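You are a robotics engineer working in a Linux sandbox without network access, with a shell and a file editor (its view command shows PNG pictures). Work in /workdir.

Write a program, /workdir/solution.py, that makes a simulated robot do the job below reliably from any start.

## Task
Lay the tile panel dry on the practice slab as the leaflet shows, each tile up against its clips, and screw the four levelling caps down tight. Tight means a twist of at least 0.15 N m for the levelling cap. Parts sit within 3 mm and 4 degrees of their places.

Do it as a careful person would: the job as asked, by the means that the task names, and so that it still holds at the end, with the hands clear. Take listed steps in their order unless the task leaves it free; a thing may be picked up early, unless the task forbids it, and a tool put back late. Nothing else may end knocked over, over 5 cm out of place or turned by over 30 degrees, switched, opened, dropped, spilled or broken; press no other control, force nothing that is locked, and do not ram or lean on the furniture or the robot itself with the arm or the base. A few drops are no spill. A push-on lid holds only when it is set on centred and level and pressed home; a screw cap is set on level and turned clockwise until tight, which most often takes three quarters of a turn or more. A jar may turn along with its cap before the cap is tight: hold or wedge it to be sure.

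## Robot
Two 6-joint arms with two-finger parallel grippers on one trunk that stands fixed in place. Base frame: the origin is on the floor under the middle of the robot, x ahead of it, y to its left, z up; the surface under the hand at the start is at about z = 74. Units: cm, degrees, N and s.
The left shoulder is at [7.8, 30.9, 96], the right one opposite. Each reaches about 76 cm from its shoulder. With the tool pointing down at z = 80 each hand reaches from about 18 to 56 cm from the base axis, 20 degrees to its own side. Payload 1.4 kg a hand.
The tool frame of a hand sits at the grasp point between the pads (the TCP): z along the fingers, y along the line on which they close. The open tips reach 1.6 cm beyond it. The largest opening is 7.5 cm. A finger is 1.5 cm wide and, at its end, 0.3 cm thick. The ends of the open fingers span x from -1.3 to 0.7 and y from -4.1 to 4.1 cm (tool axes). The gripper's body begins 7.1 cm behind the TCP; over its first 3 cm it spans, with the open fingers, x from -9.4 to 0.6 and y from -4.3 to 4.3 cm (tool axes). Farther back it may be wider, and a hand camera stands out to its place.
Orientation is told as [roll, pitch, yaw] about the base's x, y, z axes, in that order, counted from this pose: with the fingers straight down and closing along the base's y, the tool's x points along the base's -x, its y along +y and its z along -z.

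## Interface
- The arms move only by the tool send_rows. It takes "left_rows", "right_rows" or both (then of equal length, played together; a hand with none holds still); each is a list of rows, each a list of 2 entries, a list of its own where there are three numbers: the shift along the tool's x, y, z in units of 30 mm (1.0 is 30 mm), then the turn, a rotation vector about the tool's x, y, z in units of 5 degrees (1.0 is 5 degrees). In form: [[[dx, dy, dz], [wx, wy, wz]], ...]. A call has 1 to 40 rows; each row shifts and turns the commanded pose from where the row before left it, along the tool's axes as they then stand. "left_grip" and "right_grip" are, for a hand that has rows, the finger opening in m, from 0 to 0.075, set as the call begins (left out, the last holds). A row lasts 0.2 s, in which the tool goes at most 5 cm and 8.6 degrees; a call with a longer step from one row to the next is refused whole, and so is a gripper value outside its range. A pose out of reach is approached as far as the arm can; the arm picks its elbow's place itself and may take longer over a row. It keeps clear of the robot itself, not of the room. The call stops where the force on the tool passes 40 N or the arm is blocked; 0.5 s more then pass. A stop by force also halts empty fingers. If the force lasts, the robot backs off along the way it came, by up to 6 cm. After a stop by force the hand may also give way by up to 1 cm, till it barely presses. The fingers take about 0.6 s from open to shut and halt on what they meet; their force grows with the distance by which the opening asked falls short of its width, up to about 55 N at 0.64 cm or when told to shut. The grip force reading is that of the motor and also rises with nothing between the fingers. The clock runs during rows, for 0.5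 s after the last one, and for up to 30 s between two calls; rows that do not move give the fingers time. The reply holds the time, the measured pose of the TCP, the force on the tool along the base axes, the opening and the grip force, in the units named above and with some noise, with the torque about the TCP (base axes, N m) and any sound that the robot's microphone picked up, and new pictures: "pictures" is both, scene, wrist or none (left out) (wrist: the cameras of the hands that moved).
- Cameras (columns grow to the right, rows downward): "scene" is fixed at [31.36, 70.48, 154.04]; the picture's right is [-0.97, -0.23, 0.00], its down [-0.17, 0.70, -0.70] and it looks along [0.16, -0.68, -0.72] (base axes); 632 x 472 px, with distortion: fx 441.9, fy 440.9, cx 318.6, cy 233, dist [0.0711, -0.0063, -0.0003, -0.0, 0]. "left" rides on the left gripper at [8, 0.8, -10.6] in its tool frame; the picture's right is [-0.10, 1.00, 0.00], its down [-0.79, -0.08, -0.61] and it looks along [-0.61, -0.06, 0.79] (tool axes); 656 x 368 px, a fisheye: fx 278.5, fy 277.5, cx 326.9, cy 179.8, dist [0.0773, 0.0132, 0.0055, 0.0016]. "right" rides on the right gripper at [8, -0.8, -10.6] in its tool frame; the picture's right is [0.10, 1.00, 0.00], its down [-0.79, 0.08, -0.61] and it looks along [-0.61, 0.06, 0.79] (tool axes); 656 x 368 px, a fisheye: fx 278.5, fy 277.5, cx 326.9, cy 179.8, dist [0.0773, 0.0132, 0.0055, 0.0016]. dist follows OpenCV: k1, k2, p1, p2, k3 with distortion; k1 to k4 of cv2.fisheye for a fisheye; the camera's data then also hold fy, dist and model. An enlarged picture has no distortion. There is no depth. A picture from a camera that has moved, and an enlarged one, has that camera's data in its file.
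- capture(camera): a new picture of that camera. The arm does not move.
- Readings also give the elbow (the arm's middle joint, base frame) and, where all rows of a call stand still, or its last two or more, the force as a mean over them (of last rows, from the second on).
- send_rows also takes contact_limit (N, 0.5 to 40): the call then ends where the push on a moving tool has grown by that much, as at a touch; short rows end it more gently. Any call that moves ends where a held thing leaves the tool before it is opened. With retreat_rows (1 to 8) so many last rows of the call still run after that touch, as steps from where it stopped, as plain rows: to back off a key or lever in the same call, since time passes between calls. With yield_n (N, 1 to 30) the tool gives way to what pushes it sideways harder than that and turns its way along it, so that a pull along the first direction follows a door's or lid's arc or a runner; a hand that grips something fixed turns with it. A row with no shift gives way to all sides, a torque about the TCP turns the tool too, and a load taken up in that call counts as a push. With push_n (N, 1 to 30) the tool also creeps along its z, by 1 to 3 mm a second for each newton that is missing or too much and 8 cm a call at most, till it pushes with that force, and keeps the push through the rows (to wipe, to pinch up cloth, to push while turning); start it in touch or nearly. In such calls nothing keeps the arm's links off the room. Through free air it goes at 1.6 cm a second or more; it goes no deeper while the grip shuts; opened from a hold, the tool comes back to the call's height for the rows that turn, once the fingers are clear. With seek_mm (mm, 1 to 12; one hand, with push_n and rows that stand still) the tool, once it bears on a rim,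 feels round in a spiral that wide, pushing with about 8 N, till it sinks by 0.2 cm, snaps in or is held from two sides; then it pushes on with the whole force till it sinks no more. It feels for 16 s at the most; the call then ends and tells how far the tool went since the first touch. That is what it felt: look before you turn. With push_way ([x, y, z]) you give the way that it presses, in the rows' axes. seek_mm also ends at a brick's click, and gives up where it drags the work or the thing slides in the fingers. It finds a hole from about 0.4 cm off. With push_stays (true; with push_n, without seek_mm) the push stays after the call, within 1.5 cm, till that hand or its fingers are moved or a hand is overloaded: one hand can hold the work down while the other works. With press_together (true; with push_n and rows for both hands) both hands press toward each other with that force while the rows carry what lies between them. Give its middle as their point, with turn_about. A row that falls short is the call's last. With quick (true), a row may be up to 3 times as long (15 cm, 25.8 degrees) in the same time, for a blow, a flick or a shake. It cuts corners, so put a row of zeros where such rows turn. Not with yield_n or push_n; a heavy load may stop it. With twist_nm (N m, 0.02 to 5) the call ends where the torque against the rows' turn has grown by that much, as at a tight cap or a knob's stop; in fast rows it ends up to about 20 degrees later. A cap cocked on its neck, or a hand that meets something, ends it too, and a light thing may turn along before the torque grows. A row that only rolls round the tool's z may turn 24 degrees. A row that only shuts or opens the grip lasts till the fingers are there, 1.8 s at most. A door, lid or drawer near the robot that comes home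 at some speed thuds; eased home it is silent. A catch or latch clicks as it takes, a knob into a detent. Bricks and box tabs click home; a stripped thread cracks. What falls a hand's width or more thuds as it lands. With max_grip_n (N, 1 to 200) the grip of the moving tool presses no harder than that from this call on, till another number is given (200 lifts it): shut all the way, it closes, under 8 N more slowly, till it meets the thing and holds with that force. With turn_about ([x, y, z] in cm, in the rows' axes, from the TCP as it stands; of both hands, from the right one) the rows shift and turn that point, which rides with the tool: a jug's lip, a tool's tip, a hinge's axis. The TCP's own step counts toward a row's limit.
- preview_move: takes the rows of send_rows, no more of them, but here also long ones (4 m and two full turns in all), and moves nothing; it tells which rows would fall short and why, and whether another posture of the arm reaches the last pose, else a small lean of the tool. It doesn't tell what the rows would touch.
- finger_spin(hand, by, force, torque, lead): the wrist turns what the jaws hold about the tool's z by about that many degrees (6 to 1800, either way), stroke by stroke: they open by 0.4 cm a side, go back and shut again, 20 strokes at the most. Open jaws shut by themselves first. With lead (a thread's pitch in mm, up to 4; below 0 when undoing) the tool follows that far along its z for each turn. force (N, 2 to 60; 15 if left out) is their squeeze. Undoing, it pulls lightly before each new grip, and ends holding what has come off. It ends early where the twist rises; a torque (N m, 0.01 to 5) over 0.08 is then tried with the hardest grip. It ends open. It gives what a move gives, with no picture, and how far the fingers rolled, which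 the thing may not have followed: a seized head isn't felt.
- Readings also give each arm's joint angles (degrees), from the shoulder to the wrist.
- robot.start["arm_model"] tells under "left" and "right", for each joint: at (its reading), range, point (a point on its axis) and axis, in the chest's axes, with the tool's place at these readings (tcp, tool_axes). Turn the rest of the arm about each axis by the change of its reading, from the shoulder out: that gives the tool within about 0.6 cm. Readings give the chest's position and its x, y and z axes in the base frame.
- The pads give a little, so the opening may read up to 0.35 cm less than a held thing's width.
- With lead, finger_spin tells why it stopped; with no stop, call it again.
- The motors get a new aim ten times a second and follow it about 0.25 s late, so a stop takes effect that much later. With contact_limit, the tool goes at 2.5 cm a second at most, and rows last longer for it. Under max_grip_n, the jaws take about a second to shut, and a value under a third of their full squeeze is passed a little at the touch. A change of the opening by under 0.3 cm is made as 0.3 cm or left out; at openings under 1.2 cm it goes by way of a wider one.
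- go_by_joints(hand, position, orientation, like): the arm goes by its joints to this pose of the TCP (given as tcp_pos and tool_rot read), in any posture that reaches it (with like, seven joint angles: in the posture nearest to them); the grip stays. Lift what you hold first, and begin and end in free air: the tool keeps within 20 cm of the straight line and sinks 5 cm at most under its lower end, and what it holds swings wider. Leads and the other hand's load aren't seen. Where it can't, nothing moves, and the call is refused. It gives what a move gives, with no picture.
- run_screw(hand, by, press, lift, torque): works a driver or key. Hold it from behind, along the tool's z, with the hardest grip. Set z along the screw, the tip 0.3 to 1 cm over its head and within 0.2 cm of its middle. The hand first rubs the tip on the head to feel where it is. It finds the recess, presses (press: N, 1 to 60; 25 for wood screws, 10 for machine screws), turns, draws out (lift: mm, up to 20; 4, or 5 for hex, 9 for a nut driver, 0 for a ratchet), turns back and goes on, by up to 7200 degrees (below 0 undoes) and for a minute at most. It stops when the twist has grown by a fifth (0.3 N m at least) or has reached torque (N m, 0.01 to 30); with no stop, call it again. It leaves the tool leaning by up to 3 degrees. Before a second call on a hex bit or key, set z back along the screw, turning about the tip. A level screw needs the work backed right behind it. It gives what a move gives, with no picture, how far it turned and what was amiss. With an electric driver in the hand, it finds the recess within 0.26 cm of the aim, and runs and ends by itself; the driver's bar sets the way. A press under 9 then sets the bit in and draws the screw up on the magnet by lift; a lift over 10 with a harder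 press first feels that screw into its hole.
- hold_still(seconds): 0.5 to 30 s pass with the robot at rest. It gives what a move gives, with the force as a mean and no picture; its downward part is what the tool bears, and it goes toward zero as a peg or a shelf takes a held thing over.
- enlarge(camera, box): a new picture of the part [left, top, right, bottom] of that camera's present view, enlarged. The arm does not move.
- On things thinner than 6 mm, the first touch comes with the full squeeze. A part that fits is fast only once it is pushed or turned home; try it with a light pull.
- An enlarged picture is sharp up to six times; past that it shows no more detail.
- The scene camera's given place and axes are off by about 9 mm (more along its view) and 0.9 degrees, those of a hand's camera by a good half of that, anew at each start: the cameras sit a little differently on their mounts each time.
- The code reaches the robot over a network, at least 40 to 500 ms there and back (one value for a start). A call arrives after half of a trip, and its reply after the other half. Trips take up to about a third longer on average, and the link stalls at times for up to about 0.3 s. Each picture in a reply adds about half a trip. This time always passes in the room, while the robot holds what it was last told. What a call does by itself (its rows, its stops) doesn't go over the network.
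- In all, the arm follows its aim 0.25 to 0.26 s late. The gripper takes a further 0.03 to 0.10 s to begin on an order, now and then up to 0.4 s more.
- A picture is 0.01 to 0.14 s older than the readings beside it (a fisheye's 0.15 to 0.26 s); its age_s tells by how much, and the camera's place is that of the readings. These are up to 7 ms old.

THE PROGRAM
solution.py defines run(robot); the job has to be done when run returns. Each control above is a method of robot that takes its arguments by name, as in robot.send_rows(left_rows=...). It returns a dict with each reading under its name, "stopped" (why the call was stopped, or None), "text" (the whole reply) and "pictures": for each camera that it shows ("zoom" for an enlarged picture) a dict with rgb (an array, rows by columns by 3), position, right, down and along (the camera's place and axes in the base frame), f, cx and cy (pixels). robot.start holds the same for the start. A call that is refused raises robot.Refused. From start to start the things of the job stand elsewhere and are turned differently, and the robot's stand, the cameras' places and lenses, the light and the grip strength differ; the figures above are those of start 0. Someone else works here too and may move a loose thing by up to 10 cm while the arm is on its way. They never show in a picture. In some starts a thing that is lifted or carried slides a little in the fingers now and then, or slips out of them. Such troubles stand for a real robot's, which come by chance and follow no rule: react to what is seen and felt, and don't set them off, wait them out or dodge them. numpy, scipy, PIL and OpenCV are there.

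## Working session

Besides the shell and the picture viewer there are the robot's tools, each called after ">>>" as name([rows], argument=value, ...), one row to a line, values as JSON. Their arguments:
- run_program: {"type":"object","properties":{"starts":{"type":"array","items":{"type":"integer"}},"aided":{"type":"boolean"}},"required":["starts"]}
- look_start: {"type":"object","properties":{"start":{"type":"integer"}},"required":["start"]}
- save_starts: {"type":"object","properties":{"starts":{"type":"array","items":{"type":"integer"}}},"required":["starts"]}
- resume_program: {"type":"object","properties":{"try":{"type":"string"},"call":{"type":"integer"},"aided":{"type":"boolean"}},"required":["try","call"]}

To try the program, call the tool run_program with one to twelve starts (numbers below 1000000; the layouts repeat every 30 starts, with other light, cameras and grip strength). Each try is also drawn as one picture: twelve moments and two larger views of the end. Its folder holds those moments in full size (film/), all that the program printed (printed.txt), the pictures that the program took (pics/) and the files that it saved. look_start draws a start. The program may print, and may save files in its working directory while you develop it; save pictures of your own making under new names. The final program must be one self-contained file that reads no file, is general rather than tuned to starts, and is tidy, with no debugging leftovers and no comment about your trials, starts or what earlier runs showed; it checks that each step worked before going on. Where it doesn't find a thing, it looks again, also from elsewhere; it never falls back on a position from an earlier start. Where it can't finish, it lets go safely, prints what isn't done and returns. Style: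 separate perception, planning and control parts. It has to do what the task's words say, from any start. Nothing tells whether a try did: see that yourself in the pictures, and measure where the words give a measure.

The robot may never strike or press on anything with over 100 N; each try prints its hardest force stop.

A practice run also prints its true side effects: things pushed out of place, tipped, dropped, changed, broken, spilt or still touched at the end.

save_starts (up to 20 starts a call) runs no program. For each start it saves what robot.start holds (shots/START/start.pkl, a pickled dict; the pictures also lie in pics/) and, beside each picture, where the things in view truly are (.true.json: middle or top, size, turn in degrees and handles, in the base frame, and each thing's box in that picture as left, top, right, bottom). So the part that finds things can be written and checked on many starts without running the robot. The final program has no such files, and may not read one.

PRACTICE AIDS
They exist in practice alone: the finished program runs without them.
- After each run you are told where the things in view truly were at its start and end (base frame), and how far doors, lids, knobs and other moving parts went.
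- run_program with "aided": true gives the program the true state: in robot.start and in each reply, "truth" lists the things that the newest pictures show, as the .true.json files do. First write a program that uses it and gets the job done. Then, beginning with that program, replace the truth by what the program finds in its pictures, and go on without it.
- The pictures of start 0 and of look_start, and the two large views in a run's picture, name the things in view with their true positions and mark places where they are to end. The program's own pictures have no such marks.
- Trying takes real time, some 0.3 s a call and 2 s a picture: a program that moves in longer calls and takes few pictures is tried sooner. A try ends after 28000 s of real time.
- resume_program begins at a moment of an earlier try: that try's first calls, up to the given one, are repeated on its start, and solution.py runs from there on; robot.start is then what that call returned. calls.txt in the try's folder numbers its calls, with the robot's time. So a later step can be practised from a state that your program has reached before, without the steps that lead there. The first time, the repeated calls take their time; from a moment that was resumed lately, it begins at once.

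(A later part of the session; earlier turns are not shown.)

```bash
cd /workdir/dev; cat src/60_room.py src/62_grips.py src/64_routes.py src/66_pushes.py
```

```text
# =============================================================================
# Planning: where the hand has room, and what the arms reach
# =============================================================================

HOPELESS = 30.0
BACK_OF_BENCH = 15.5
HAND_BODY = np.array([(x, y, z) for x in np.linspace(-9.4, 0.6, 8) for y in np.linspace(-4.3, 4.3, 7) for z in (-7.1, -10.1)
                      if x in (-9.4, 0.6) or abs(y) == 4.3]
                     + [(x, y, z) for x, z in ((9.0, -9.84), (10.5, -11.8), (5.0, -10.5)) for y in (-2.0, -0.7, 0.7, 2.0)]
                     + [(x - 4.4, y, z) for depth in (-14.0, -19.0) for x, y, z in ring(4.8, depth, 10)])


@functools.lru_cache(maxsize=64)
def finger_points(closed, opened):
    """Points along the edges of the fingers, over all the way between two openings."""
    sections = np.array(FINGER_SECTIONS[::-1]).T
    points = []
    for z in np.r_[np.linspace(FINGER_TIP, -1.4, 8), np.linspace(-2.0, -5.0, 5)]:
        least, greatest, thickness = (np.interp(z, sections[0], column) for column in sections[1:])
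        ys = np.linspace(closed / 2 + 0.1, opened / 2 + thickness, 3 if z > -1 else 2)
        points += [(x, side * y, z) for x in np.linspace(least, greatest, 3 if z > 1 else 2) for y in ys for side in (1, -1)]
    return np.array(points)


class Terrain:
    """The height of whatever lies about, as maps that are grown sideways by several margins.

    The boards are not looked for: their level counts everywhere, except round a part to be taken
    that is seen to lie lower."""

    CELL, LOW, HIGH = 0.15, np.array([-36.0, -68.0]), np.array([30.0, 66.0])
    MARGINS = (0.0, 0.1, 0.35, 0.7, 1.6)

    def __init__(self, parts, taken=None):
        heights = np.full(np.ceil((self.HIGH - self.LOW) / self.CELL).astype(int), BOARD_Z, np.float32)
        self._raise(heights, Part(SLAB, np.eye(4)))
        for centres, half, depth in (POCKETS, POCKET_HALF, POCKET_DEPTH), (GROOVES, GROOVE_HALF, GROOVE_DEPTH):
            for centre in centres:
                heights[self._patch(np.array(oblong(*half, 0.0, centre)))[0]] = -depth
        for part in parts:
            self._raise(heights, part)
        if taken is not None:
            self._sink(heights, taken)
        self.maps = np.stack([cv2.dilate(heights, cv2.getStructuringElement(cv2.MORPH_ELLIPSE, (size, size)))
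                              for size in (2 * round(margin / self.CELL) + 1 for margin in self.MARGINS)])

    def _cells(self, points):
        return ((np.clip(points[..., :2], self.LOW, self.HIGH - self.CELL) - self.LOW) / self.CELL).astype(int)

    def _patch(self, corners, border=0.0):
        """The cells round some points, and where they lie."""
        low, high = self._cells(corners.min(axis=0) - border), self._cells(corners.max(axis=0) + border) + 1
        cells = np.s_[low[0]:high[0], low[1]:high[1]]
        return cells, (np.stack(np.mgrid[cells], -1) + 0.5) * self.CELL + self.LOW

    def _raise(self, heights, part):
        for solid in part.kind.shape.solids:
            cells, places = self._patch(apply(part.pose, solid.corners))
            planes = solid.planes @ inverse(part.pose)
            slope = np.where(np.abs(planes[:, 2]) < 1e-4, 1e-4, planes[:, 2])
            levels = -(places @ planes[:, :2].T + planes[:, 3]) / slope
            top, bottom = levels[..., slope > 0].min(axis=-1), levels[..., slope < 0].max(axis=-1)
            heights[cells] = np.where(top > bottom, np.maximum(heights[cells], top), heights[cells])

    def _sink(self, heights, part):
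        corners = apply(part.pose, part.kind.shape.corners)
        patch, lowest = heights[self._patch(corners, 3.0)[0]], corners[:, 2].min()
        ground = (patch == BOARD_Z) | (patch < lowest + 0.15)
        patch[ground] = np.minimum(patch[ground], lowest)

    def heights(self, points, margin=0.0):
        cells = self._cells(points)
        return self.maps[self.MARGINS.index(margin)][cells[..., 0], cells[..., 1]]

    def gaps(self, poses, points, margins):
        """For each margin and each pose, the least height over the terrain of points that ride with it."""
        poses = np.float32(poses)
        placed = np.float32(points) @ poses[:, :3, :3].transpose(0, 2, 1) + poses[:, None, :3, 3]
        cells = self._cells(placed)
        index = cells[..., 0] * self.maps.shape[2] + cells[..., 1]
        return [(placed[..., 2] - self.maps[self.MARGINS.index(margin)].take(index)).min(axis=1) for margin in margins]

    def crowding(self, tools, closed, opened):
        """A cost for how near the hand comes to things, at each of some poses."""
        touch, close, near = (np.clip(-gap, 0, 1) for gap in self.gaps(tools, finger_points(closed, opened), (0.1, 0.35, 0.7)))
        body, round_body = self.gaps(tools, HAND_BODY, (0.7, 1.6))
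        front = (tools[:, 0, :3] @ HAND_BODY[::5].T).max(axis=1) + tools[:, 0, 3]
        return (45 * touch + 2.0 * np.minimum(4 * close, 1) + 0.5 * np.minimum(4 * near, 1) + 40 * np.clip(0.6 - body, 0, 1)
                + np.clip(1 - round_body / 2.2, 0, 1) ** 2 + (np.maximum(front - BACK_OF_BENCH, 0) / 4) ** 2)


def strain(calibration, tools):
    """A cost for how near poses of the tool bring an arm to the ends of its joints."""
    joints = calibration.rough_joints(tools)
    spare = np.minimum(joints - LOWEST_JOINTS, HIGHEST_JOINTS - joints)
    cost = (np.maximum(1 - spare / (12, 12, 18, 10, 25, 12), 0) ** 2).sum(axis=-1) * 1.5
    return np.where(spare.min(axis=-1) > 4.0, cost, np.inf)


def viewpoint(calibration, point, distance, yaw, tilt, roll=0.0):
    """A pose from which the hand's camera sees a point, turned as nearly as asked as the arm allows."""
    options = list(itertools.product((0, -20, 20, -40, 40), (0, -10, 10, 20, 30), (0, 3, 6, 10, 15, 20)))
    inward = unit((calibration.base[:3, :3] @ calibration.linkage.shoulder + calibration.base[:3, 3] - point) * (1, 1, 0))
    tools = []
    for more_yaw, more_tilt, back in options:
        rotation = tool_rotation(yaw + more_yaw, tilt + more_tilt, roll)
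        position = point + inward * back - rotation @ (calibration.camera()[:3, 3] + distance * unit((-0.37, 0, 0.93)))
        tools.append(pose(np.maximum(position, (-np.inf, -np.inf, 6.5)), rotation))
    costs = strain(calibration, np.array(tools)) + ((np.array(options) / (30, 18, 6)) ** 2).sum(axis=1)
    return tools[np.argmin(costs)] if np.isfinite(costs.min()) else None


def passage(calibration, terrain, start, goal, points, headroom=1.3):
    """Postures from one to another, raised so that points that ride with the tool clear the terrain."""
    count = 3 + int(np.abs(goal - start).max() / 4)
    postures = np.linspace(start, goal, count)
    for _ in range(2):
        tools = np.array([calibration.tool(posture, 0.0) for posture in postures])
        lifts = ndimage.maximum_filter1d(np.maximum(headroom - terrain.gaps(tools, points, (1.6,))[0], 0), 3)
        for posture, lift in zip(postures, lifts):
            posture += np.degrees(lift / (calibration.linkage.levers(posture)[1] + 40)) * np.array([0, -1, 0, 1, 0, 0])
    return [*np.minimum(postures, HIGHEST_JOINTS - 2), goal]


# =============================================================================
# Planning: how parts can be held, and where they go
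# =============================================================================

@functools.cache
def symmetries(kind):
    """The turns that leave a part looking the same."""
    turns = [flat_pose((0, 0, 0), yaw) for yaw in range(0, 360, 15 if kind is CAP else 180)]
    if kind is TRIM:
        turns += [turned_about(p, X_AXIS * 180, kind.shape.centre) for p in turns]
    return np.array(turns)


@dataclass(eq=False)
class Grip:
    """The tool's pose in a part's frame, and the part's width between the pads."""
    tool: np.ndarray
    width: float
    cost: float = 0.0

    def opening(self, gap):
        """An opening that leaves a gap on either side; the jaws make no narrow opening exactly."""
        return min(max(self.width + 2 * gap, 1.3), WIDEST_OPENING)


def pinch(yaw, tilt, point, width, cost=0.0, tips=None):
    """A grip with the middle of the pads at a point or, if given, with the fingertips at that height."""
    rotation = tool_rotation(yaw, tilt)
    tool = pose(point - rotation[:, 2] * 0.8, rotation)
    if tips is not None:
        tool[2, 3] += tips - apply(tool, [(-0.6, 0, FINGER_TIP), (0.6, 0, FINGER_TIP)])[:, 2].min()
    return Grip(tool, width, cost + min(max(abs(tilt - 10) - 12, 0) / 25, 1.3) ** 2)


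@functools.cache
def grips(kind):
    tilts = (-15, 0, 10, 20, 30, 38, 46)
    if kind.sort == "tile":
        return [pinch(90, tilt, (0, along, 0), 5.0, (along / 4) ** 2, 0.2) for tilt in tilts for along in (-3, -1.5, 0, 1.5, 3)]
    if kind is TRIM:
        pairs = list(itertools.product(tilts, range(-6, 7, 2)))
        upright = [pinch(0, tilt, (along, 0, 0), 1.0, (along / 4.5) ** 2, 0.52) for tilt, along in pairs]
        lying = [pinch(0, tilt, (along, 0, 0), 1.22, (along / 4.5) ** 2, -0.3) for tilt, along in pairs]
        return upright + [Grip(pose(kind.shape.centre, turn(X_AXIS * 90)) @ grip.tool, grip.width, grip.cost) for grip in lying]
    tilts += (58, 72, 90, 110, 135, 160, 180, -30, -50, -70, -90, -110, -130, -155)
    if kind is CLIP:
        options = [pinch(yaw, tilt, (0, 0, height), width, cost + abs(height - 2.2))
                   for yaw, width, cost in ((90, 0.29, 0.0), (0, 1.46, 0.3)) for tilt in tilts for height in (2.2, 2.6)]
        options += [pinch(yaw, tilt, (0, 0, 0.1), width, 1.5) for yaw, width in ((90, 3.0), (0, 3.6))
                    for tilt in tilts if abs(tilt) > 60]
    else:
        options = [pinch(0, tilt, (0, 0, height), width, cost) for tilt in tilts
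                   for height, width, cost in ((2.4, 2.6, 0.0), (2.9, 2.6, 0.6), (0.3, 3.76, 1.5))]
    return [grip for grip in options
            if kind.shape.distance(apply(grip.tool, finger_points(grip.width, grip.width))).min() > 0.04]


@functools.cache
def approaches(kind, grip):
    """The tool's poses in the part's frame from which a grip comes about, and their costs.
    A trim may be taken with the hand rolled over, for reach: it squares up between the pads."""
    tools, costs = [grip.tool], [0.0]
    for roll in (12, -12, 22, -22, 32, -32) if kind is TRIM else ():
        down = -UP if grip.width < 1.1 else Y_AXIS
        rolled = turned_about(grip.tool, X_AXIS * roll, kind.shape.centre)
        deepest = (apply(rolled, finger_points(grip.width, grip.opening(0.65))) @ down).max()
        tools.append(shifted(rolled, down * ((kind.shape.corners @ down).max() - 0.15 - deepest)))
        costs.append(0.6 + abs(roll) / 12)
    return np.array(tools), np.array(costs)


@dataclass(eq=False)
class Way:
    """How a part is brought to rest, as its poses on the way: hovering, touching down, brought up
    against what guides it, and as it is let go."""
    hover: np.ndarray
    touch: np.ndarray
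    guided: np.ndarray
    final: np.ndarray
    cost: float = 0.0

    @property
    def poses(self):
        return np.array([self.hover, self.touch, self.guided, self.final])


def straight_down(rest, height=2.0, cost=0.0):
    return Way(shifted(rest, UP * height), rest, rest, rest, cost)


def edge_first(rest, half, toward, leans, kept, inset, height, cost=0.0):
    """A way on which a part leans toward a side or a corner, touches down with it, a little short
    of its place, and slides up to the guide there. leans and kept are its leans toward x and
    toward y as it enters and as it is let go."""
    toward = np.array(toward)
    pivot = rest[:3, 3] + (*(toward * half), 0.0)
    guided, final = (turned_about(rest, np.cross(UP, (*(toward * angles), 0.0)), pivot) for angles in (leans, kept))
    touch = shifted(guided, (*(-toward * inset), 0.0))
    return Way(shifted(touch, UP * height), touch, guided, final, cost)


@dataclass(eq=False)
class Place:
    """Where a part belongs, and the ways of bringing it there."""
    name: str
    kind: Kind
    pose: np.ndarray
    ways: list
    part: Part = None


CORNERS = list(itertools.product((1, -1), repeat=2))


def trim_place(x, y):
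    rest = flat_pose((x, y, -GROOVE_DEPTH))
    ways = [edge_first(rest, (7.86, 0.5), corner, (1.2, 12), (0, 8), (0.3, 0.3), 2.0) for corner in CORNERS]
    return Place(f"the edge trim at y = {y:.0f}", TRIM, rest, ways)


def clip_place(x, y):
    rest = flat_pose((x, y, -POCKET_DEPTH))
    ways = [edge_first(rest, (1.5, 1.8), corner, leans, leans, (0.3, 0.3), 2.0, (max(leans) - 6) / 15)
            for corner in CORNERS for leans in ((6, 6), (13, 6), (6, 13))]
    return Place(f"the clip at x = {x:.0f}, y = {y:.0f}", CLIP, rest, ways)


def tile_place(kind, row, column):
    """Tiles of the middle row go down between the clips' straps. The others are set down a little
    farther out, where a finger has room, and are then pushed up to their clips."""
    rest = flat_pose((row * ROW_PITCH, column * TILE_PITCH, 0.0))
    start, ends = shifted(rest, X_AXIS * row * 0.7), [-column] if column else (1, -1)
    rolls = [(1, 0)] + [(side, roll) for side in (1, -1) for roll in ((7, 14, 20) if row else (6,))]
    ways = [edge_first(start, (2.5, 5.0), (side, end), (roll, 7), (roll, 0.5), (0.0, 0.25 if row else 0.15),
                       2.2 if row else 3.6, roll / 12) for end in ends for side, roll in rolls]
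    return Place(f"the {kind.name} in row {row}, column {column}", kind, rest, ways)


def cap_place(x, y):
    rest = flat_pose((x, y, TILE_THICKNESS))
    return Place(f"the cap at x = {x:.0f}, y = {y:.0f}", CAP, rest, [straight_down(shifted(rest, UP * 0.5), 2.2)])


def leaflet_steps():
    """The places of each step, in the leaflet's order."""
    rows = (0, (WHITE, BLACK, WHITE)), (1, (GREEN, WHITE, GREEN)), (-1, (GREEN, WHITE, GREEN))
    return [[trim_place(*groove) for groove in GROOVES], [clip_place(*pocket) for pocket in POCKETS],
            *([tile_place(kind, row, column) for kind, column in zip(kinds, (1, 0, -1))] for row, kinds in rows),
            [cap_place(*pocket) for pocket in POCKETS]]


# =============================================================================
# Planning: which arm takes a part how, and where it is set down in between if it has to be
# =============================================================================

PICK_GAPS, RELEASE_GAP, RELAY_COST = ((0.65, 0.0), (0.25, 1.0)), 0.2, 2.0


def backed_off(tools, height):
    """Poses above others, in the plane of the pads."""
    closing = tools[..., :3, 1]
    return shifted(tools, unit(UP - closing * closing[..., 2:]) * height)


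def pick_hover(tools):
    return backed_off(tools, 5.0)


def pick_costs(calibration, terrain, tools, grip, gap):
    costs = np.maximum(strain(calibration, tools), strain(calibration, pick_hover(tools))) + tools[..., 2, 1] ** 2
    costs[tools[..., 2, 2] > -0.4] = np.inf
    possible = np.isfinite(costs)
    costs[possible] += terrain.crowding(tools[possible], grip.width, grip.opening(gap))
    return costs


def put_costs(calibration, terrain, tools, grip):
    """Costs of ways, given by the tool's poses along them in the last axis but two."""
    costs = strain(calibration, tools).max(axis=-1)
    possible = np.isfinite(costs)
    costs[possible] += terrain.crowding(tools[possible][:, -1], grip.width, grip.opening(RELEASE_GAP))
    return costs


def spare_spots(part, terrain):
    """Poses in which a part can rest on the slab or on laid tiles, and a cost for each."""
    shape, lying = part.kind.shape, part.kind.sort in ("cap", "clip") and lean_of(part.pose) > 60
    rotations = [turn(UP * yaw) for yaw in range(0, 180, {"cap": 180, "clip": 45}.get(part.kind.sort, 30))]
    rotations += [turn(UP * yaw) @ part.pose[:3, :3] for yaw in range(0, 360, 30) if lying]
    spots, costs = [], []
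    for rotation in rotations:
        skin = (shape.skin[0] - shape.centre) @ rotation.T
        bottom = ((shape.corners - shape.centre) @ rotation.T)[:, 2].min()
        for x, y in itertools.product(np.arange(-8.5, 9, 2.83), np.arange(-13.5, 14, 3.0)):
            under = terrain.heights(skin + (x, y, 0))
            level = under.max()
            if (-0.1 < level < TILE_THICKNESS + 0.25 and (under > level - 0.15).mean() > 0.8
                    and terrain.heights(skin + (x, y, 0), 0.7).max() < level + 0.15):
                spots.append(pose((x, y, level - bottom) - rotation @ shape.centre, rotation))
                costs.append(0.7 * (level > 0.5) + 0.5 * (under < level - 0.15).mean())
    return np.array(spots).reshape(-1, 4, 4), np.array(costs)


def release_leans(kind):
    """Leans from which a part falls onto its underside when it is let go, with their costs."""
    angles = {"tile": (12,), "trim": (15, 30), "clip": (20, 38), "cap": (15, 28)}[kind.sort]
    axes = {"tile": (X_AXIS, Y_AXIS), "trim": (X_AXIS,), "clip": (X_AXIS, Y_AXIS), "cap": (Y_AXIS,)}[kind.sort]
    leans = []
    for axis, angle, sign in itertools.product(axes, angles, (1, -1)):
        leaning = pose(rotation=turn(axis * angle * sign))
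        leans.append((shifted(leaning, UP * (0.1 - apply(leaning, kind.shape.corners)[:, 2].min())), 1.0 + angle / 20))
    return leans


@dataclass
class Pick:
    arm: object
    grip: Grip
    tool: np.ndarray
    opening: float
    cost: float


@dataclass
class Put:
    way: Way
    tools: np.ndarray
    cost: float
    is_final: bool


class Route:
    """The best means of bringing one part to a place: straight there, or over spare spots from
    which the other arm, or another grip, takes it on."""

    def __init__(self, arms, part, place, others):
        self.arms, self.part, self.place, self.others = arms, part, place, others
        self.turns, self.grips = symmetries(part.kind), grips(part.kind)
        self.terrain = Terrain(others)
        self.spots, self.onward, self.leans = np.zeros((0, 4, 4)), np.zeros(0), [(np.eye(4), 0.0)]
        self.holds = list(itertools.product(arms, self.grips))
        self.remaining = np.array([self._to_place(arm, grip)[0].min() for arm, grip in self.holds])
        self.picks = self._picks()
        self.tried_relays = False

    def _picks(self, begun=None):
        terrain, picks = Terrain(self.others, self.part), []
        for arm, grip in self.holds:
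            tools, extras = approaches(self.part.kind, grip)
            tools = self.part.pose @ self.turns[:, None] @ tools
            if begun is not None:
                extras = extras + np.minimum(np.linalg.norm((tools - begun) * (4, 4, 4, 1), axis=(-2, -1)) / 2, 1.0)
            options = [(pick_costs(arm.calibration, terrain, tools, grip, gap) + extras + extra, gap) for gap, extra in PICK_GAPS]
            costs, gap = min(options, key=lambda option: option[0].min())
            cost = costs.min() + grip.cost + 1.5 * self.part.failed_grips.count((arm.hand, grip))
            picks.append(Pick(arm, grip, tools[lowest_at(costs)], grip.opening(gap), cost))
        return picks

    def _to_place(self, arm, grip):
        """Costs and tool poses by way and turn."""
        ways = self.place.ways
        tools = np.array([way.poses for way in ways])[:, None] @ (self.turns @ grip.tool)[:, None]
        return put_costs(arm.calibration, self.terrain, tools, grip) + [[way.cost] for way in ways], tools

    def _to_spots(self, arm, grip):
        """Costs and final tool poses by spot, lean and turn."""
        upright = self.spots[:, 2, 2] > 0.9
        tools = self.spots[:, None, None] @ (self.turns @ np.array([lean for lean, _ in self.leans])[:, None] @ grip.tool)
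        costs = put_costs(arm.calibration, self.terrain, np.stack([shifted(tools, UP * 2), tools], -3), grip)
        costs[~upright, 1:] = np.inf
        return costs + [[cost] for _, cost in self.leans], tools

    def _from_spots(self, arm, grip):
        tools = self.spots[:, None] @ (self.turns @ grip.tool)
        return pick_costs(arm.calibration, self.terrain, tools, grip, PICK_GAPS[0][0]).min(axis=1) + grip.cost

    def allow_relays(self):
        """Works out for each spare spot, and from that for each hold, the cost of the rest of the way."""
        self.tried_relays = True
        self.spots, spot_costs = spare_spots(self.part, self.terrain)
        if len(self.spots) == 0:
            return
        taking, direct = np.array([self._from_spots(*hold) for hold in self.holds]), self.remaining
        for leans in [], release_leans(self.part.kind):
            self.leans += leans
            leaving = np.array([self._to_spots(*hold)[0].min(axis=(1, 2)) for hold in self.holds])
            for _ in range(4):
                self.onward = (taking + self.remaining[:, None]).min(axis=0) + spot_costs + RELAY_COST
                self.remaining = np.minimum(direct, (leaving + self.onward).min(axis=1))
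            if self.cost < 9:
                break

    @property
    def cost(self):
        return min(pick.cost + remaining for pick, remaining in zip(self.picks, self.remaining))

    def pick(self):
        """The best way to take the part; None if there is none."""
        costs = [pick.cost + remaining for pick, remaining in zip(self.picks, self.remaining)]
        return self.picks[np.argmin(costs)] if min(costs) < HOPELESS else None

    def renew(self, others, begun):
        """The best pick after a closer look; the one that is begun is kept unless another is much better."""
        self.others, self.terrain = others, Terrain(others)
        self.picks = self._picks(begun.tool)
        return self.pick()

    def put(self, arm, grip):
        """The best way to set the part down from a hold; None if there is none."""
        costs, tools = self._to_place(arm, grip)
        best = lowest_at(costs)
        put = Put(self.place.ways[best[0]], tools[best], costs[best], True)
        if put.cost > RELAY_COST + 2 and not self.tried_relays:
            self.allow_relays()
        if len(self.spots):
            costs, tools = self._to_spots(arm, grip)
            costs += np.minimum(self.onward, 20.0)[:, None, None]
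            best = lowest_at(costs)
            if costs[best] < put.cost:
                way = straight_down(tools[best] @ inverse(grip.tool))
                put = Put(way, way.poses @ grip.tool, costs[best], False)
        return put if put.cost < 2 * HOPELESS else None


def best_route(arms, parts, place):
    """The cheapest route to a place for any of the loose parts of its kind."""
    routes = [Route(arms, part, place, [other for other in parts if other is not part])
              for part in parts if part.kind is place.kind and not part.placed]
    routes.sort(key=lambda route: min(pick.cost for pick in route.picks))
    if routes and min(route.cost for route in routes) > RELAY_COST + 1.5:
        routes[0].allow_relays()
    return min(routes, key=lambda route: route.cost, default=None)


# =============================================================================
# Planning: pushing a part along with both fingertips
# =============================================================================

PUSH_RUN_UP = 0.5


@dataclass
class Push:
    """tool: the pose at which the fingers just touch the part."""
    arm: object
    tool: np.ndarray
    direction: np.ndarray
    opening: float
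    cost: float


def plan_push(arms, terrain, point, direction, opening, heights):
    """Fingers side by side behind a point of a part's side, which reaches over these heights."""
    sections = np.array(FINGER_SECTIONS[::-1]).T
    zs = np.arange(FINGER_TIP, -2.0, -0.05)
    profile = np.concatenate([np.c_[np.interp(zs, sections[0], xs), 0 * zs, zs] for xs in sections[1:3]])
    yaw, pushes = math.degrees(math.atan2(direction[1], direction[0])), []
    for arm, about, tilt, roll in itertools.product(arms, (0, 180), (-15, 0, 10, 20, 27, 34, 40, 46), (0,)):
        rotation = tool_rotation(yaw + about, tilt, roll)
        points = profile @ rotation.T
        lift = heights[0] - points[:, 2].min()
        front = (points[points[:, 2] + lift < heights[1]] @ direction).max()
        tool = pose((*(point - direction * front)[:2], lift), rotation)
        start = shifted(tool, -direction * PUSH_RUN_UP)
        overhang = max(tilt if about else 42 - tilt, 0)
        cost = (strain(arm.calibration, np.array([start, shifted(start, UP * 3), shifted(tool, direction * 1.5)])).max()
                + terrain.crowding(start[None], opening, opening)[0] + (overhang / 35) ** 2 + max(tilt - 25, 0) / 40)
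        pushes.append(Push(arm, tool, direction, opening, cost))
    best = min(pushes, key=lambda push: push.cost)
    return best if best.cost < HOPELESS else None
```

```bash
cd /workdir/dev; cat src/70_arm.py src/80_skills.py; cat exp/e6.py
```

```text
# =============================================================================
# Control: moving a soft arm whose joints stick
# =============================================================================

ROW_SHIFT, ROW_TURN, MOST_ROWS = 30.0 / 10, 5.0, 40
STILL_ROW = [[0.0, 0.0, 0.0], [0.0, 0.0, 0.0]]


def read_pose(reply, hand):
    rotation = Rotation.from_euler("xyz", reply[hand + "_tool_rot"], degrees=True).as_matrix()
    return pose(reply[hand + "_tcp_pos"], rotation @ FINGERS_DOWN)


def eased(count):
    """Shares of a way for that many rows, starting and ending gently."""
    speeds = np.minimum(np.minimum(np.arange(1, count + 1), np.arange(count, 0, -1)), 3)
    return np.cumsum(speeds) / speeds.sum()


class Stopped(Exception):
    """The robot has ended a move by itself: the hand met something, or lost what it held."""


class Arm:
    """One arm. Friction makes each joint trail its command by an angle that depends on the way it
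    turns, and a load adds a bias. The arm learns these angles and leads its commands by them."""

    def __init__(self, robot, hand):
        self.robot, self.hand, self.side = robot, hand, 1 if hand == "left" else -1
        start = robot.start
        self.linkage = Linkage(self.side, start["chest position"])
        self.eye = Eye(self.linkage, start["pictures"][hand], read_pose(start, hand))
        self.calibration = self.eye.calibration
        self.leads = np.array([[-0.52, -2.0, -1.4, -0.65, -0.7, -0.8], [0.52, 1.65, 0.5, 1.1, 0.75, 0.8]])
        self.bias = np.zeros(6)
        self.aim = read_pose(start, hand)
        self.joints, self.slack = self.linkage.joints(self.aim), np.zeros(6)
        self._take(start)
        self.goal = self.posture

    @property
    def tool(self):
        return self.calibration.tool(self.joints, self.slack)

    @property
    def posture(self):
        """The joints' readings without their play."""
        return self.joints - self.calibration.play * self.slack

    @property
    def command(self):
        return self.linkage.joints(self.aim)

    def _take(self, reply):
        """Takes up the readings of a reply; the joints and the tool's pose refine each other."""
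        coarse = np.delete(reply[self.hand + "_joint angles"], 2)
        weights = 1 / np.array([0.006] * 3 + [0.03] * 3)
        slope = derivative(self.linkage.tool, coarse) * weights[:, None]
        misfit = twist_between(self.linkage.tool(coarse), read_pose(reply, self.hand)) * weights
        joints = coarse + np.linalg.solve(slope.T @ slope + np.eye(6) / 0.03 ** 2, slope.T @ misfit)
        self.slack = np.clip(self.slack + (joints - self.joints) / self.calibration.play, -1, 1)
        self.calibration.travel(joints - self.joints)
        self.joints = joints
        self.opening = reply[self.hand + "_grip_width"]
        self.force = np.array(reply[self.hand + "_contact_force"])
        self.moment = np.array(reply[self.hand + "_moment"])
        return reply

    def _rows(self, aims):
        rows = []
        for aim in aims:
            step = inverse(self.aim) @ aim
            shift, spin = step[:3, 3], turn_vector(step[:3, :3])
            parts = max(1, math.ceil(norm(shift) / 4.9), math.ceil(norm(spin) / 8.5))
            for i in range(parts):
                along = turn(spin * i / parts).T @ shift / parts
                rows.append([(along / ROW_SHIFT).tolist(), (spin / parts / ROW_TURN).tolist()])
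            self.aim = aim
        return rows

    def send(self, commands, opening=None, **options):
        """Plays joint commands as rows. Gives the last reply."""
        rows = self._rows([self.linkage.tool(np.clip(command, LOWEST_JOINTS + 0.5, HIGHEST_JOINTS - 0.5)) for command in commands])
        if opening is not None:
            options[self.hand + "_grip"] = min(max(opening, 0.0), WIDEST_OPENING) / 100
        for first in range(0, len(rows), MOST_ROWS):
            reply = self._take(self.robot.send_rows(**{self.hand + "_rows": rows[first:first + MOST_ROWS]}, **options))
            if reply["stopped"] or "out of reach" in reply["text"]:
                self.take_aim()
                raise Stopped(reply["stopped"] or "out of reach")
        return reply

    def take_aim(self):
        """Sets the command anew where the arm stands, after the robot has changed it by itself."""
        for lift in (0.0, 0.5, 1.5, 3.0):
            joints = np.clip(self.joints + self.leads.mean(axis=0), LOWEST_JOINTS + 3, HIGHEST_JOINTS - 3)
            self.aim = self.linkage.tool(joints + lift * np.array([0, -1, 0.5, 0, 0, 0]))
            angles = Rotation.from_matrix(self.aim[:3, :3] @ FINGERS_DOWN).as_euler("xyz", degrees=True)
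            with contextlib.suppress(self.robot.Refused):
                self._take(self.robot.go_by_joints(hand=self.hand, position=self.aim[:3, 3].tolist(),
                                                   orientation=angles.tolist(), like=np.insert(self.joints, 2, 0.0).tolist()))
                break
        self.goal = self.posture

    def lead(self, directions):
        return np.where(directions > 0, self.leads[1], self.leads[0]) + self.bias

    def follow(self, postures, speeds, opening=None, touching=False, **options):
        """Moves through the postures, to each at about so many cm a row.
        In touch with something, the arm goes on from its last goal and so keeps its push."""
        way = np.array([self.goal if touching else self.posture, *postures])
        tools = [self.linkage.tool(posture) for posture in way]
        steps = [twist_between(a, b) for a, b in zip(tools, tools[1:])]
        lengths = np.cumsum([0.0] + [max(norm(step[:3]) / speed, norm(step[3:]) / min(4 * speed, 7.5), 1e-6)
                                     for step, speed in zip(steps, np.broadcast_to(speeds, len(steps)))])
        count = math.ceil(lengths[-1] + min(lengths[-1], 2))
        timed = np.stack([np.interp(np.r_[0, eased(count)] * lengths[-1], lengths, angles) for angles in way.T], 1)
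        commands, directions, run = self._led(timed)
        self.send(commands, opening, **options)
        self.goal = way[-1]
        self.slack = np.where(run > 1.5, directions, self.slack)
        REC.note(tag="follow", hand=self.hand, q=self.joints, cmd=self.command, goal=self.goal, dirs=directions, run=run, bias=self.bias.copy(), leads=self.leads.copy(), slack=self.slack, load=getattr(self, "load", None))  # DEV
        return directions * (run > 1.0)

    def glide(self, tools, speeds, opening=None, touching=False, **options):
        """Moves the tool along straight lines through some poses."""
        postures, paces = [], []
        start = self.calibration.tool(self.goal, 0.0) if touching else self.tool
        for a, b, speed in zip([start, *tools], tools, np.broadcast_to(speeds, len(tools))):
            twist = twist_between(a, b)
            count = 1 + int(max(norm(twist[:3]) / 1.5, norm(twist[3:]) / 5))
            postures += [self.calibration.joints(moved(a, twist * (i + 1) / count)) for i in range(count)]
            paces += [speed] * count
        return self.follow(postures, paces, opening, touching, **options)

    def _led(self, timed):
        """Commands that lead each joint along its timed angles. Small turns back are left out."""
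        ahead, directions, run = self.command - timed[0], np.zeros(6), np.zeros(6)
        commands, held = [], timed[0].copy()
        for i, posture in enumerate(timed[1:], 1):
            coming = np.sign(timed[i:] - timed[i - 1:-1])
            same_way = np.cumprod(coming == coming[0], axis=0).sum(axis=0)
            stretch = timed[i - 1 + same_way, np.arange(6)] - held
            going = (np.abs(stretch) > 0.08) | (coming[0] == directions)
            going &= (posture - held) * coming[0] > 0
            run = np.where(going, np.where(coming[0] == directions, run, 0) + np.abs(posture - held), run)
            directions = np.where(going, coming[0], directions)
            ahead = np.where(going, self.lead(directions) + self.calibration.play * directions, ahead)
            if i == 1:
                commands.append(held + ahead)
            held = np.where(going, posture, held)
            commands.append(held + ahead)
        return commands, directions, run

    def learn_leads(self, directions):
        """Learns from how the joints trail after they have turned these ways in free air."""
        misfit = np.clip(self.command - self.joints - self.lead(directions), -1.5, 1.5) * (directions != 0)
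        self.leads[(directions > 0).astype(int), np.arange(6)] += 0.1 * misfit
        self.bias += 0.4 * misfit

    def relax(self):
        """Takes the push out of the arm, so that it stays put when it is freed."""
        self.send([self.joints + self.leads.mean(axis=0) + self.bias / 2])
        self.goal = self.posture

    def grip(self, opening, force=None):
        self.send([self.command], opening, **({"max_grip_n": force} if force else {}))

    def picture(self):
        """A picture from the hand's camera once the arm has come to rest."""
        pictures = self.send([self.command], pictures="wrist")["pictures"]
        return (pictures if self.hand in pictures else self.robot.capture(camera=self.hand)["pictures"])[self.hand]

    def look(self, closely=None):
        """Takes a picture and, if points are given, an enlarged one round them."""
        look = self.eye.look([self.picture()], self.joints, self.slack, self.opening)
        if closely is not None:
            self.enlarge(look, closely)
        return look

    def enlarge(self, look, points):
        wide = look.views[0]
        pixels = wide.project(look.in_camera(points))
        half = np.clip(np.ptp(pixels, axis=0).max() / 2 + 12, 60, 150)
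        middle = np.clip((pixels.min(axis=0) + pixels.max(axis=0)) / 2, half, wide.size - half)
        box = [int(v) for v in (*(middle - half), *(middle + half))]
        look.views.append(View(self.robot.enlarge(camera=self.hand, box=box)["pictures"]["zoom"], self.eye.grey))


# =============================================================================
# Control: looking about, taking a part, setting it down, pushing it
# =============================================================================

PARKING = (28.0, 42.0, 96.0)
FIRST_VIEWS = [((36, 12, 97), -20, 10), ((34, 22, 104), -30, 25), ((36, 4, 102), 0, 20), ((40, 26, 98), -55, 10)]
SLAB_VIEWS = [(24, -30, 10, 0), (20, -85, 0, 12), (22, 45, 15, -10), (19, 0, 28, 0)]
BOARD_VIEWS = [(6, 26, 10), (6, 38, 10), (-13, 38, 0), (-13, 26, 0)]
GRIP_FORCE = {"tile": 45, "trim": 50, "clip": 30, "cap": 25}


class Hands:
    """Both arms, one at a time, and the scene that they keep in view."""

    def __init__(self, robot):
        self.arms = [Arm(robot, hand) for hand in ("left", "right")]
        self.scene = Scene()
        self.busy = list(self.arms)
        self.held = self.grip = None

    def _move(self, arm, posture, opening=None):
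        points = [finger_points(*sorted((round(arm.opening, 1), round(opening or arm.opening, 1)))), HAND_BODY]
        if self.held is not None:
            shape = self.held.kind.shape
            points.append(apply(inverse(self.grip.tool), np.r_[shape.corners, shape.points]))
        way = passage(arm.calibration, Terrain(self.scene.others(self.held)), arm.posture, posture, np.concatenate(points))
        arm.learn_leads(arm.follow(way, [2.5] + [3.0 if self.held else 4.0] * (len(way) - 2) + [1.5], opening))

    def park(self, arm):
        self._move(arm, arm.linkage.joints(pose(np.multiply(PARKING, (1, arm.side, 1)), tool_rotation(0))))
        self.busy.remove(arm)

    def use(self, arm):
        for other in [other for other in self.busy if other is not arm]:
            self.park(other)
        self.busy = [arm]

    def travel(self, arm, tool, opening=None):
        self.use(arm)
        self._move(arm, arm.calibration.joints(tool), opening)

    def look(self, arm, closely=None):
        """Takes pictures, and corrects the arm's calibration if the slab shows in them."""
        look = arm.look(closely)
        if self.held is not None:
            self.held.pose = look.tool @ inverse(self.grip.tool)
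        before = look.tool  # DEV
        look.anchored = arm.eye.learn_from_slab(look, self.scene.parts)
        REC.note(tag="look", hand=arm.hand, eye=look.eye, tool=look.tool, pred=before, ok=look.anchored, fit=arm.eye.last and (arm.eye.last.agreement, arm.eye.last.seen), grey=arm.eye.grey, w=look.opening, nv=len(look.views), parts=[(p.kind.name, p.pose, p.placed) for p in self.scene.parts])  # DEV
        return look

    def view(self, arm, point, distance, yaw, tilt, roll=0.0, closely=None):
        """A look at a point, or None where the arm can't get one."""
        tool = viewpoint(arm.calibration, np.array(point, float), distance, yaw, tilt, roll)
        if tool is None:
            return None
        self.travel(arm, tool, WIDEST_OPENING)
        return self.look(arm, closely)

    def find_slab(self, arm):
        self.use(arm)
        for position, yaw, tilt in FIRST_VIEWS:
            tool = pose(np.multiply(position, (1, arm.side, 1)), tool_rotation(yaw * arm.side, tilt))
            self._move(arm, arm.linkage.joints(tool), WIDEST_OPENING)
            if arm.eye.find_slab(arm.picture(), arm.joints, arm.slack, arm.opening):
                return True
        return False

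    def calibrate(self, arm):
        """Learns the arm's errors from looks at the slab and at its own fingers."""
        fingers_seen = 0
        for distance, yaw, tilt, roll in SLAB_VIEWS:
            look = self.view(arm, (0, 3 * arm.side, 0), distance, yaw * arm.side, tilt, roll * arm.side)
            if look is not None and fingers_seen < 2:
                arm.enlarge(look, apply(look.tool, [(0, 4.5, 1.5), (0, -4.5, -2)]))
                fingers_seen += arm.eye.learn_from_fingers(look)

    def survey(self, arm):
        for x, y, tilt in BOARD_VIEWS:
            look = self.view(arm, (x, y * arm.side, BOARD_Z), 30, 0, tilt)
            if look is not None:
                self.scene.update(look)

    def nearest_arm(self, point):
        return min(self.arms, key=lambda arm: norm(apply(arm.calibration.base, arm.linkage.shoulder) - point))

    def search_round(self, point, kind):
        """Looks for what is lacking of a kind: first round a point, then all over the bench."""
        spots = [(x, y, BOARD_Z) for x in (-14, 0, 14) for y in range(-45, 46, 15)]
        spots.sort(key=lambda spot: norm(spot - point))
        for spot, yaw in [(point, 0), (point, 40), (point, -40)] + [(spot, 0) for spot in spots]:
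            if kind not in self.scene.lacking():
                break
            look = self.view(self.nearest_arm(spot), spot, 26, yaw, 10)
            if look is not None:
                self.scene.update(look)
        return kind not in self.scene.lacking()

    def approach(self, route):
        """Brings a hand over a part and looks at it from there. Gives the pick, if the part is still there."""
        part, pick = route.part, route.pick()
        for _ in range(3):
            if pick is None:
                break
            self.travel(pick.arm, pick_hover(pick.tool), WIDEST_OPENING if pick.opening < 4 else pick.opening)
            planned = pick.tool
            self.scene.update(self.look(pick.arm, apply(part.pose, part.kind.shape.corners)))
            if part not in self.scene.parts:
                break
            pick = route.renew(self.scene.others(part), pick)
            if pick is not None and np.all(np.abs(twist_between(planned, pick.tool)) < (1.5, 1.5, 1.5, 10, 10, 10)):
                return pick
        return None

    def take(self, part, pick):
        """Takes a part from its hover. Gives whether the hand holds it."""
        arm = pick.arm
        arm.glide([backed_off(pick.tool, 3.2), backed_off(pick.tool, 1.0), pick.tool], (1.0, 0.9, 0.5), pick.opening)
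        print("   at", twist_between(pick.tool, arm.tool))  # DEV
        arm.grip(0.0, GRIP_FORCE[part.kind.sort])
        holds = -0.45 < arm.opening - pick.grip.width < 0.6 and arm.opening > 0.08
        print("   width", arm.opening, pick.grip.width)  # DEV
        if holds:
            arm.load = part.kind.sort  # DEV
            self.held, self.grip = part, Grip(pick.grip.tool, pick.grip.width)
        else:
            arm.grip(pick.opening)
            part.failed_grips.append((arm.hand, pick.grip))
        arm.learn_leads(arm.glide([backed_off(arm.tool, 3.0)], 0.8))
        return holds

    def measure_grip(self, arm):
        """Looks how the part sits in the hand. Gives by how far its corners differ from what was thought."""
        part, shape = self.held, self.held.kind.shape
        look = self.look(arm, apply(arm.tool @ inverse(self.grip.tool), shape.corners))
        guess, best = look.tool @ inverse(self.grip.tool), None
        for shifts, turns in ((0.2, 0.06, 0.2), (1.5, 3, 1.5)), ((0.7, 0.1, 0.7), (10, 15, 5)):
            spread = spread_at(spread_of(shifts, turns, look.tool[:3, :3]), guess[:3, 3] - look.tool[:3, 3])
            fit = fit_shape(part.kind, guess, spread, look, self.scene.others(part))
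            if best is None or fit.agreement > best.agreement + 0.1:
                best = fit
            if best.agreement > 0.8:
                break
        if best.holds(0.5, 0.2):
            part.pose, self.grip.tool = best.pose, inverse(best.pose) @ look.tool
        print(f"   grip {best.agreement:.2f} {best.seen:.2f}", twist_between(inverse(look.tool) @ guess, inverse(self.grip.tool)), look.anchored)  # DEV
        REC.note(tag="grip", kind=part.kind.name, pose=part.pose, guess=guess)  # DEV
        return np.linalg.norm(apply(part.pose, shape.corners) - apply(guess, shape.corners), axis=1).max()

    def bring(self, route, arm):
        """Carries the held part to over where it is to be set down. Gives the put."""
        self.measure_grip(arm)
        for _ in range(3):
            put = route.put(arm, self.grip)
            if put is None:
                break
            self.travel(arm, put.tools[0])
            if self.measure_grip(arm) < 0.6:
                break
        return put

    def lower(self, arm, way, press=0.15, overtravel=0.7):
        """Brings the held part down and up against its guides."""
        touch, guided, final = (shifted(p, -UP * press) @ self.grip.tool for p in (way.touch, way.guided, way.final))
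        beyond = np.sign((way.guided - way.touch)[:3, 3].round(3)) * overtravel
        above = shifted(touch, (way.hover - way.touch)[:3, 3] * 0.75)
        print("   hover", twist_between(way.hover, self.held.pose))  # DEV
        arm.glide([above, touch], (0.4, 0.4))
        print("   touch", twist_between(way.touch, arm.tool @ inverse(self.grip.tool)))  # DEV
        if norm(beyond):
            arm.glide([shifted(guided, beyond)], 0.25, touching=True)
            print("   swept", twist_between(way.guided, arm.tool @ inverse(self.grip.tool)))  # DEV
            self.measure_grip(arm)  # DEV
            print("   seen ", twist_between(way.guided, self.held.pose))  # DEV
        if norm(final - guided) > 0.01:
            arm.glide([shifted(final, beyond / 2)], 0.3, touching=True)
            print("   final", twist_between(way.final, arm.tool @ inverse(self.grip.tool)))  # DEV

    def release(self, arm, rest):
        """Lets go of the held part, which should come to rest at that pose, and backs off."""
        part, grip = self.held, self.grip
        arm.relax()
        self.held = self.grip = None
        arm.grip(grip.opening(RELEASE_GAP))
        arm.bias[:] = 0
        arm.load = None  # DEV
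        part.pose, part.spread = rest, spread_of(0.15, 1.5)
        arm.glide([backed_off(arm.tool, 1.5), backed_off(arm.tool, 5.0)], (0.5, 1.2))
        arm.grip(WIDEST_OPENING)

    def push(self, push, distance):
        arm = push.arm
        start = shifted(push.tool, -push.direction * PUSH_RUN_UP)
        self.travel(arm, shifted(start, UP * 2.5), push.opening)
        self.look(arm)
        arm.glide([start, shifted(push.tool, push.direction * distance)], (0.5, 0.25))
        print("   pushed", twist_between(push.tool, arm.tool))  # DEV
        back = shifted(arm.tool, -push.direction * 0.4)
        arm.glide([back, shifted(back, UP * 4.5)], (0.4, 1.2))


np.set_printoptions(precision=2,suppress=True,linewidth=170)
def desc(T):
    y=T[:3,1];return f'{T[:3,3].round(1)} yaw{math.degrees(math.atan2(-y[0],y[1])):.0f} t{math.degrees(math.asin(-T[2,0])):.0f} r{math.degrees(math.asin(y[2])):.0f}'
def err(part,place):
    return min((twist_between(place.pose,part.pose@s) for s in symmetries(part.kind)),key=lambda t:norm(t[3:]))
def inspect(h,arm,part,place):
    look=h.look(arm,apply(part.pose,part.kind.shape.corners))
    t=Scene.judge(part.kind,part.pose,spread_of(.25,2.5),look,h.scene.others(part))
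    if t.credit is not None and t.credit>0.5:part.pose,part.spread=t.pose,t.spread
    print('   rest',t.credit,err(t,place),'sd',np.sqrt(np.diag(t.spread)),look.anchored);REC.note(tag='rest',kind=part.kind.name,pose=t.pose)
def run(robot):
    h=Hands(robot)
    for a in h.arms:
        assert h.find_slab(a);h.calibrate(a);h.survey(a)
    print('parts',len(h.scene.parts),[k.name for k in h.scene.lacking()])
    for step in leaflet_steps()[:5]:
        step.sort(key=lambda pl:-best_route(h.arms,h.scene.parts,pl).cost)
        for place in step:
            for attempt in range(4):
              try:
                r=best_route(h.arms,h.scene.parts,place)
                if r is None:h.search_round(np.zeros(3),place.kind);continue
                pk=h.approach(r)
                if pk is None:print('no pick');continue
                print(f'#{REC.n} {place.name}: {pk.arm.hand} {desc(pk.tool)} cost {r.cost:.1f}')
                if not h.take(r.part,pk):continue
                pu=h.bring(r,pk.arm);print(f'  #{REC.n} put',pu.is_final,desc(pu.tools[-1]),round(pu.cost,1))
                h.lower(pk.arm,pu.way)
                f=pu.way.final;rest=flat_pose((*f[:2,3],0),yaw_of(f)) if not pu.is_final else shifted(place.pose,X_AXIS*.7*np.sign(place.pose[0,3])*(place.kind.sort=='tile'))
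                h.release(pk.arm,rest)
                inspect(h,pk.arm,r.part,place)
                if pu.is_final:
                    row=np.sign(place.pose[0,3])
                    if place.kind.sort=='tile' and row:
                        col=np.sign(place.pose[1,3]);pt=np.array((r.part.pose[0,3]+2.5*row,place.pose[1,3]-col*1.0,0))
                        p=plan_push(h.arms,Terrain(h.scene.parts),pt,-row*X_AXIS,6.8,(.3,.95))
                        print('  push',p and (p.arm.hand,desc(p.tool),round(p.cost,1)))
                        if p:
                            h.push(p,abs(r.part.pose[0,3]-place.pose[0,3])+.6);r.part.pose=place.pose;inspect(h,p.arm,r.part,place)
                    r.part.placed=True;break
              except Stopped as e:
                print('STOPPED',e);h.held=h.grip=None
                for a in h.busy:a.grip(7.5);a.glide([shifted(a.tool,UP*4)],1)
    for a in list(h.busy):h.park(a)
```

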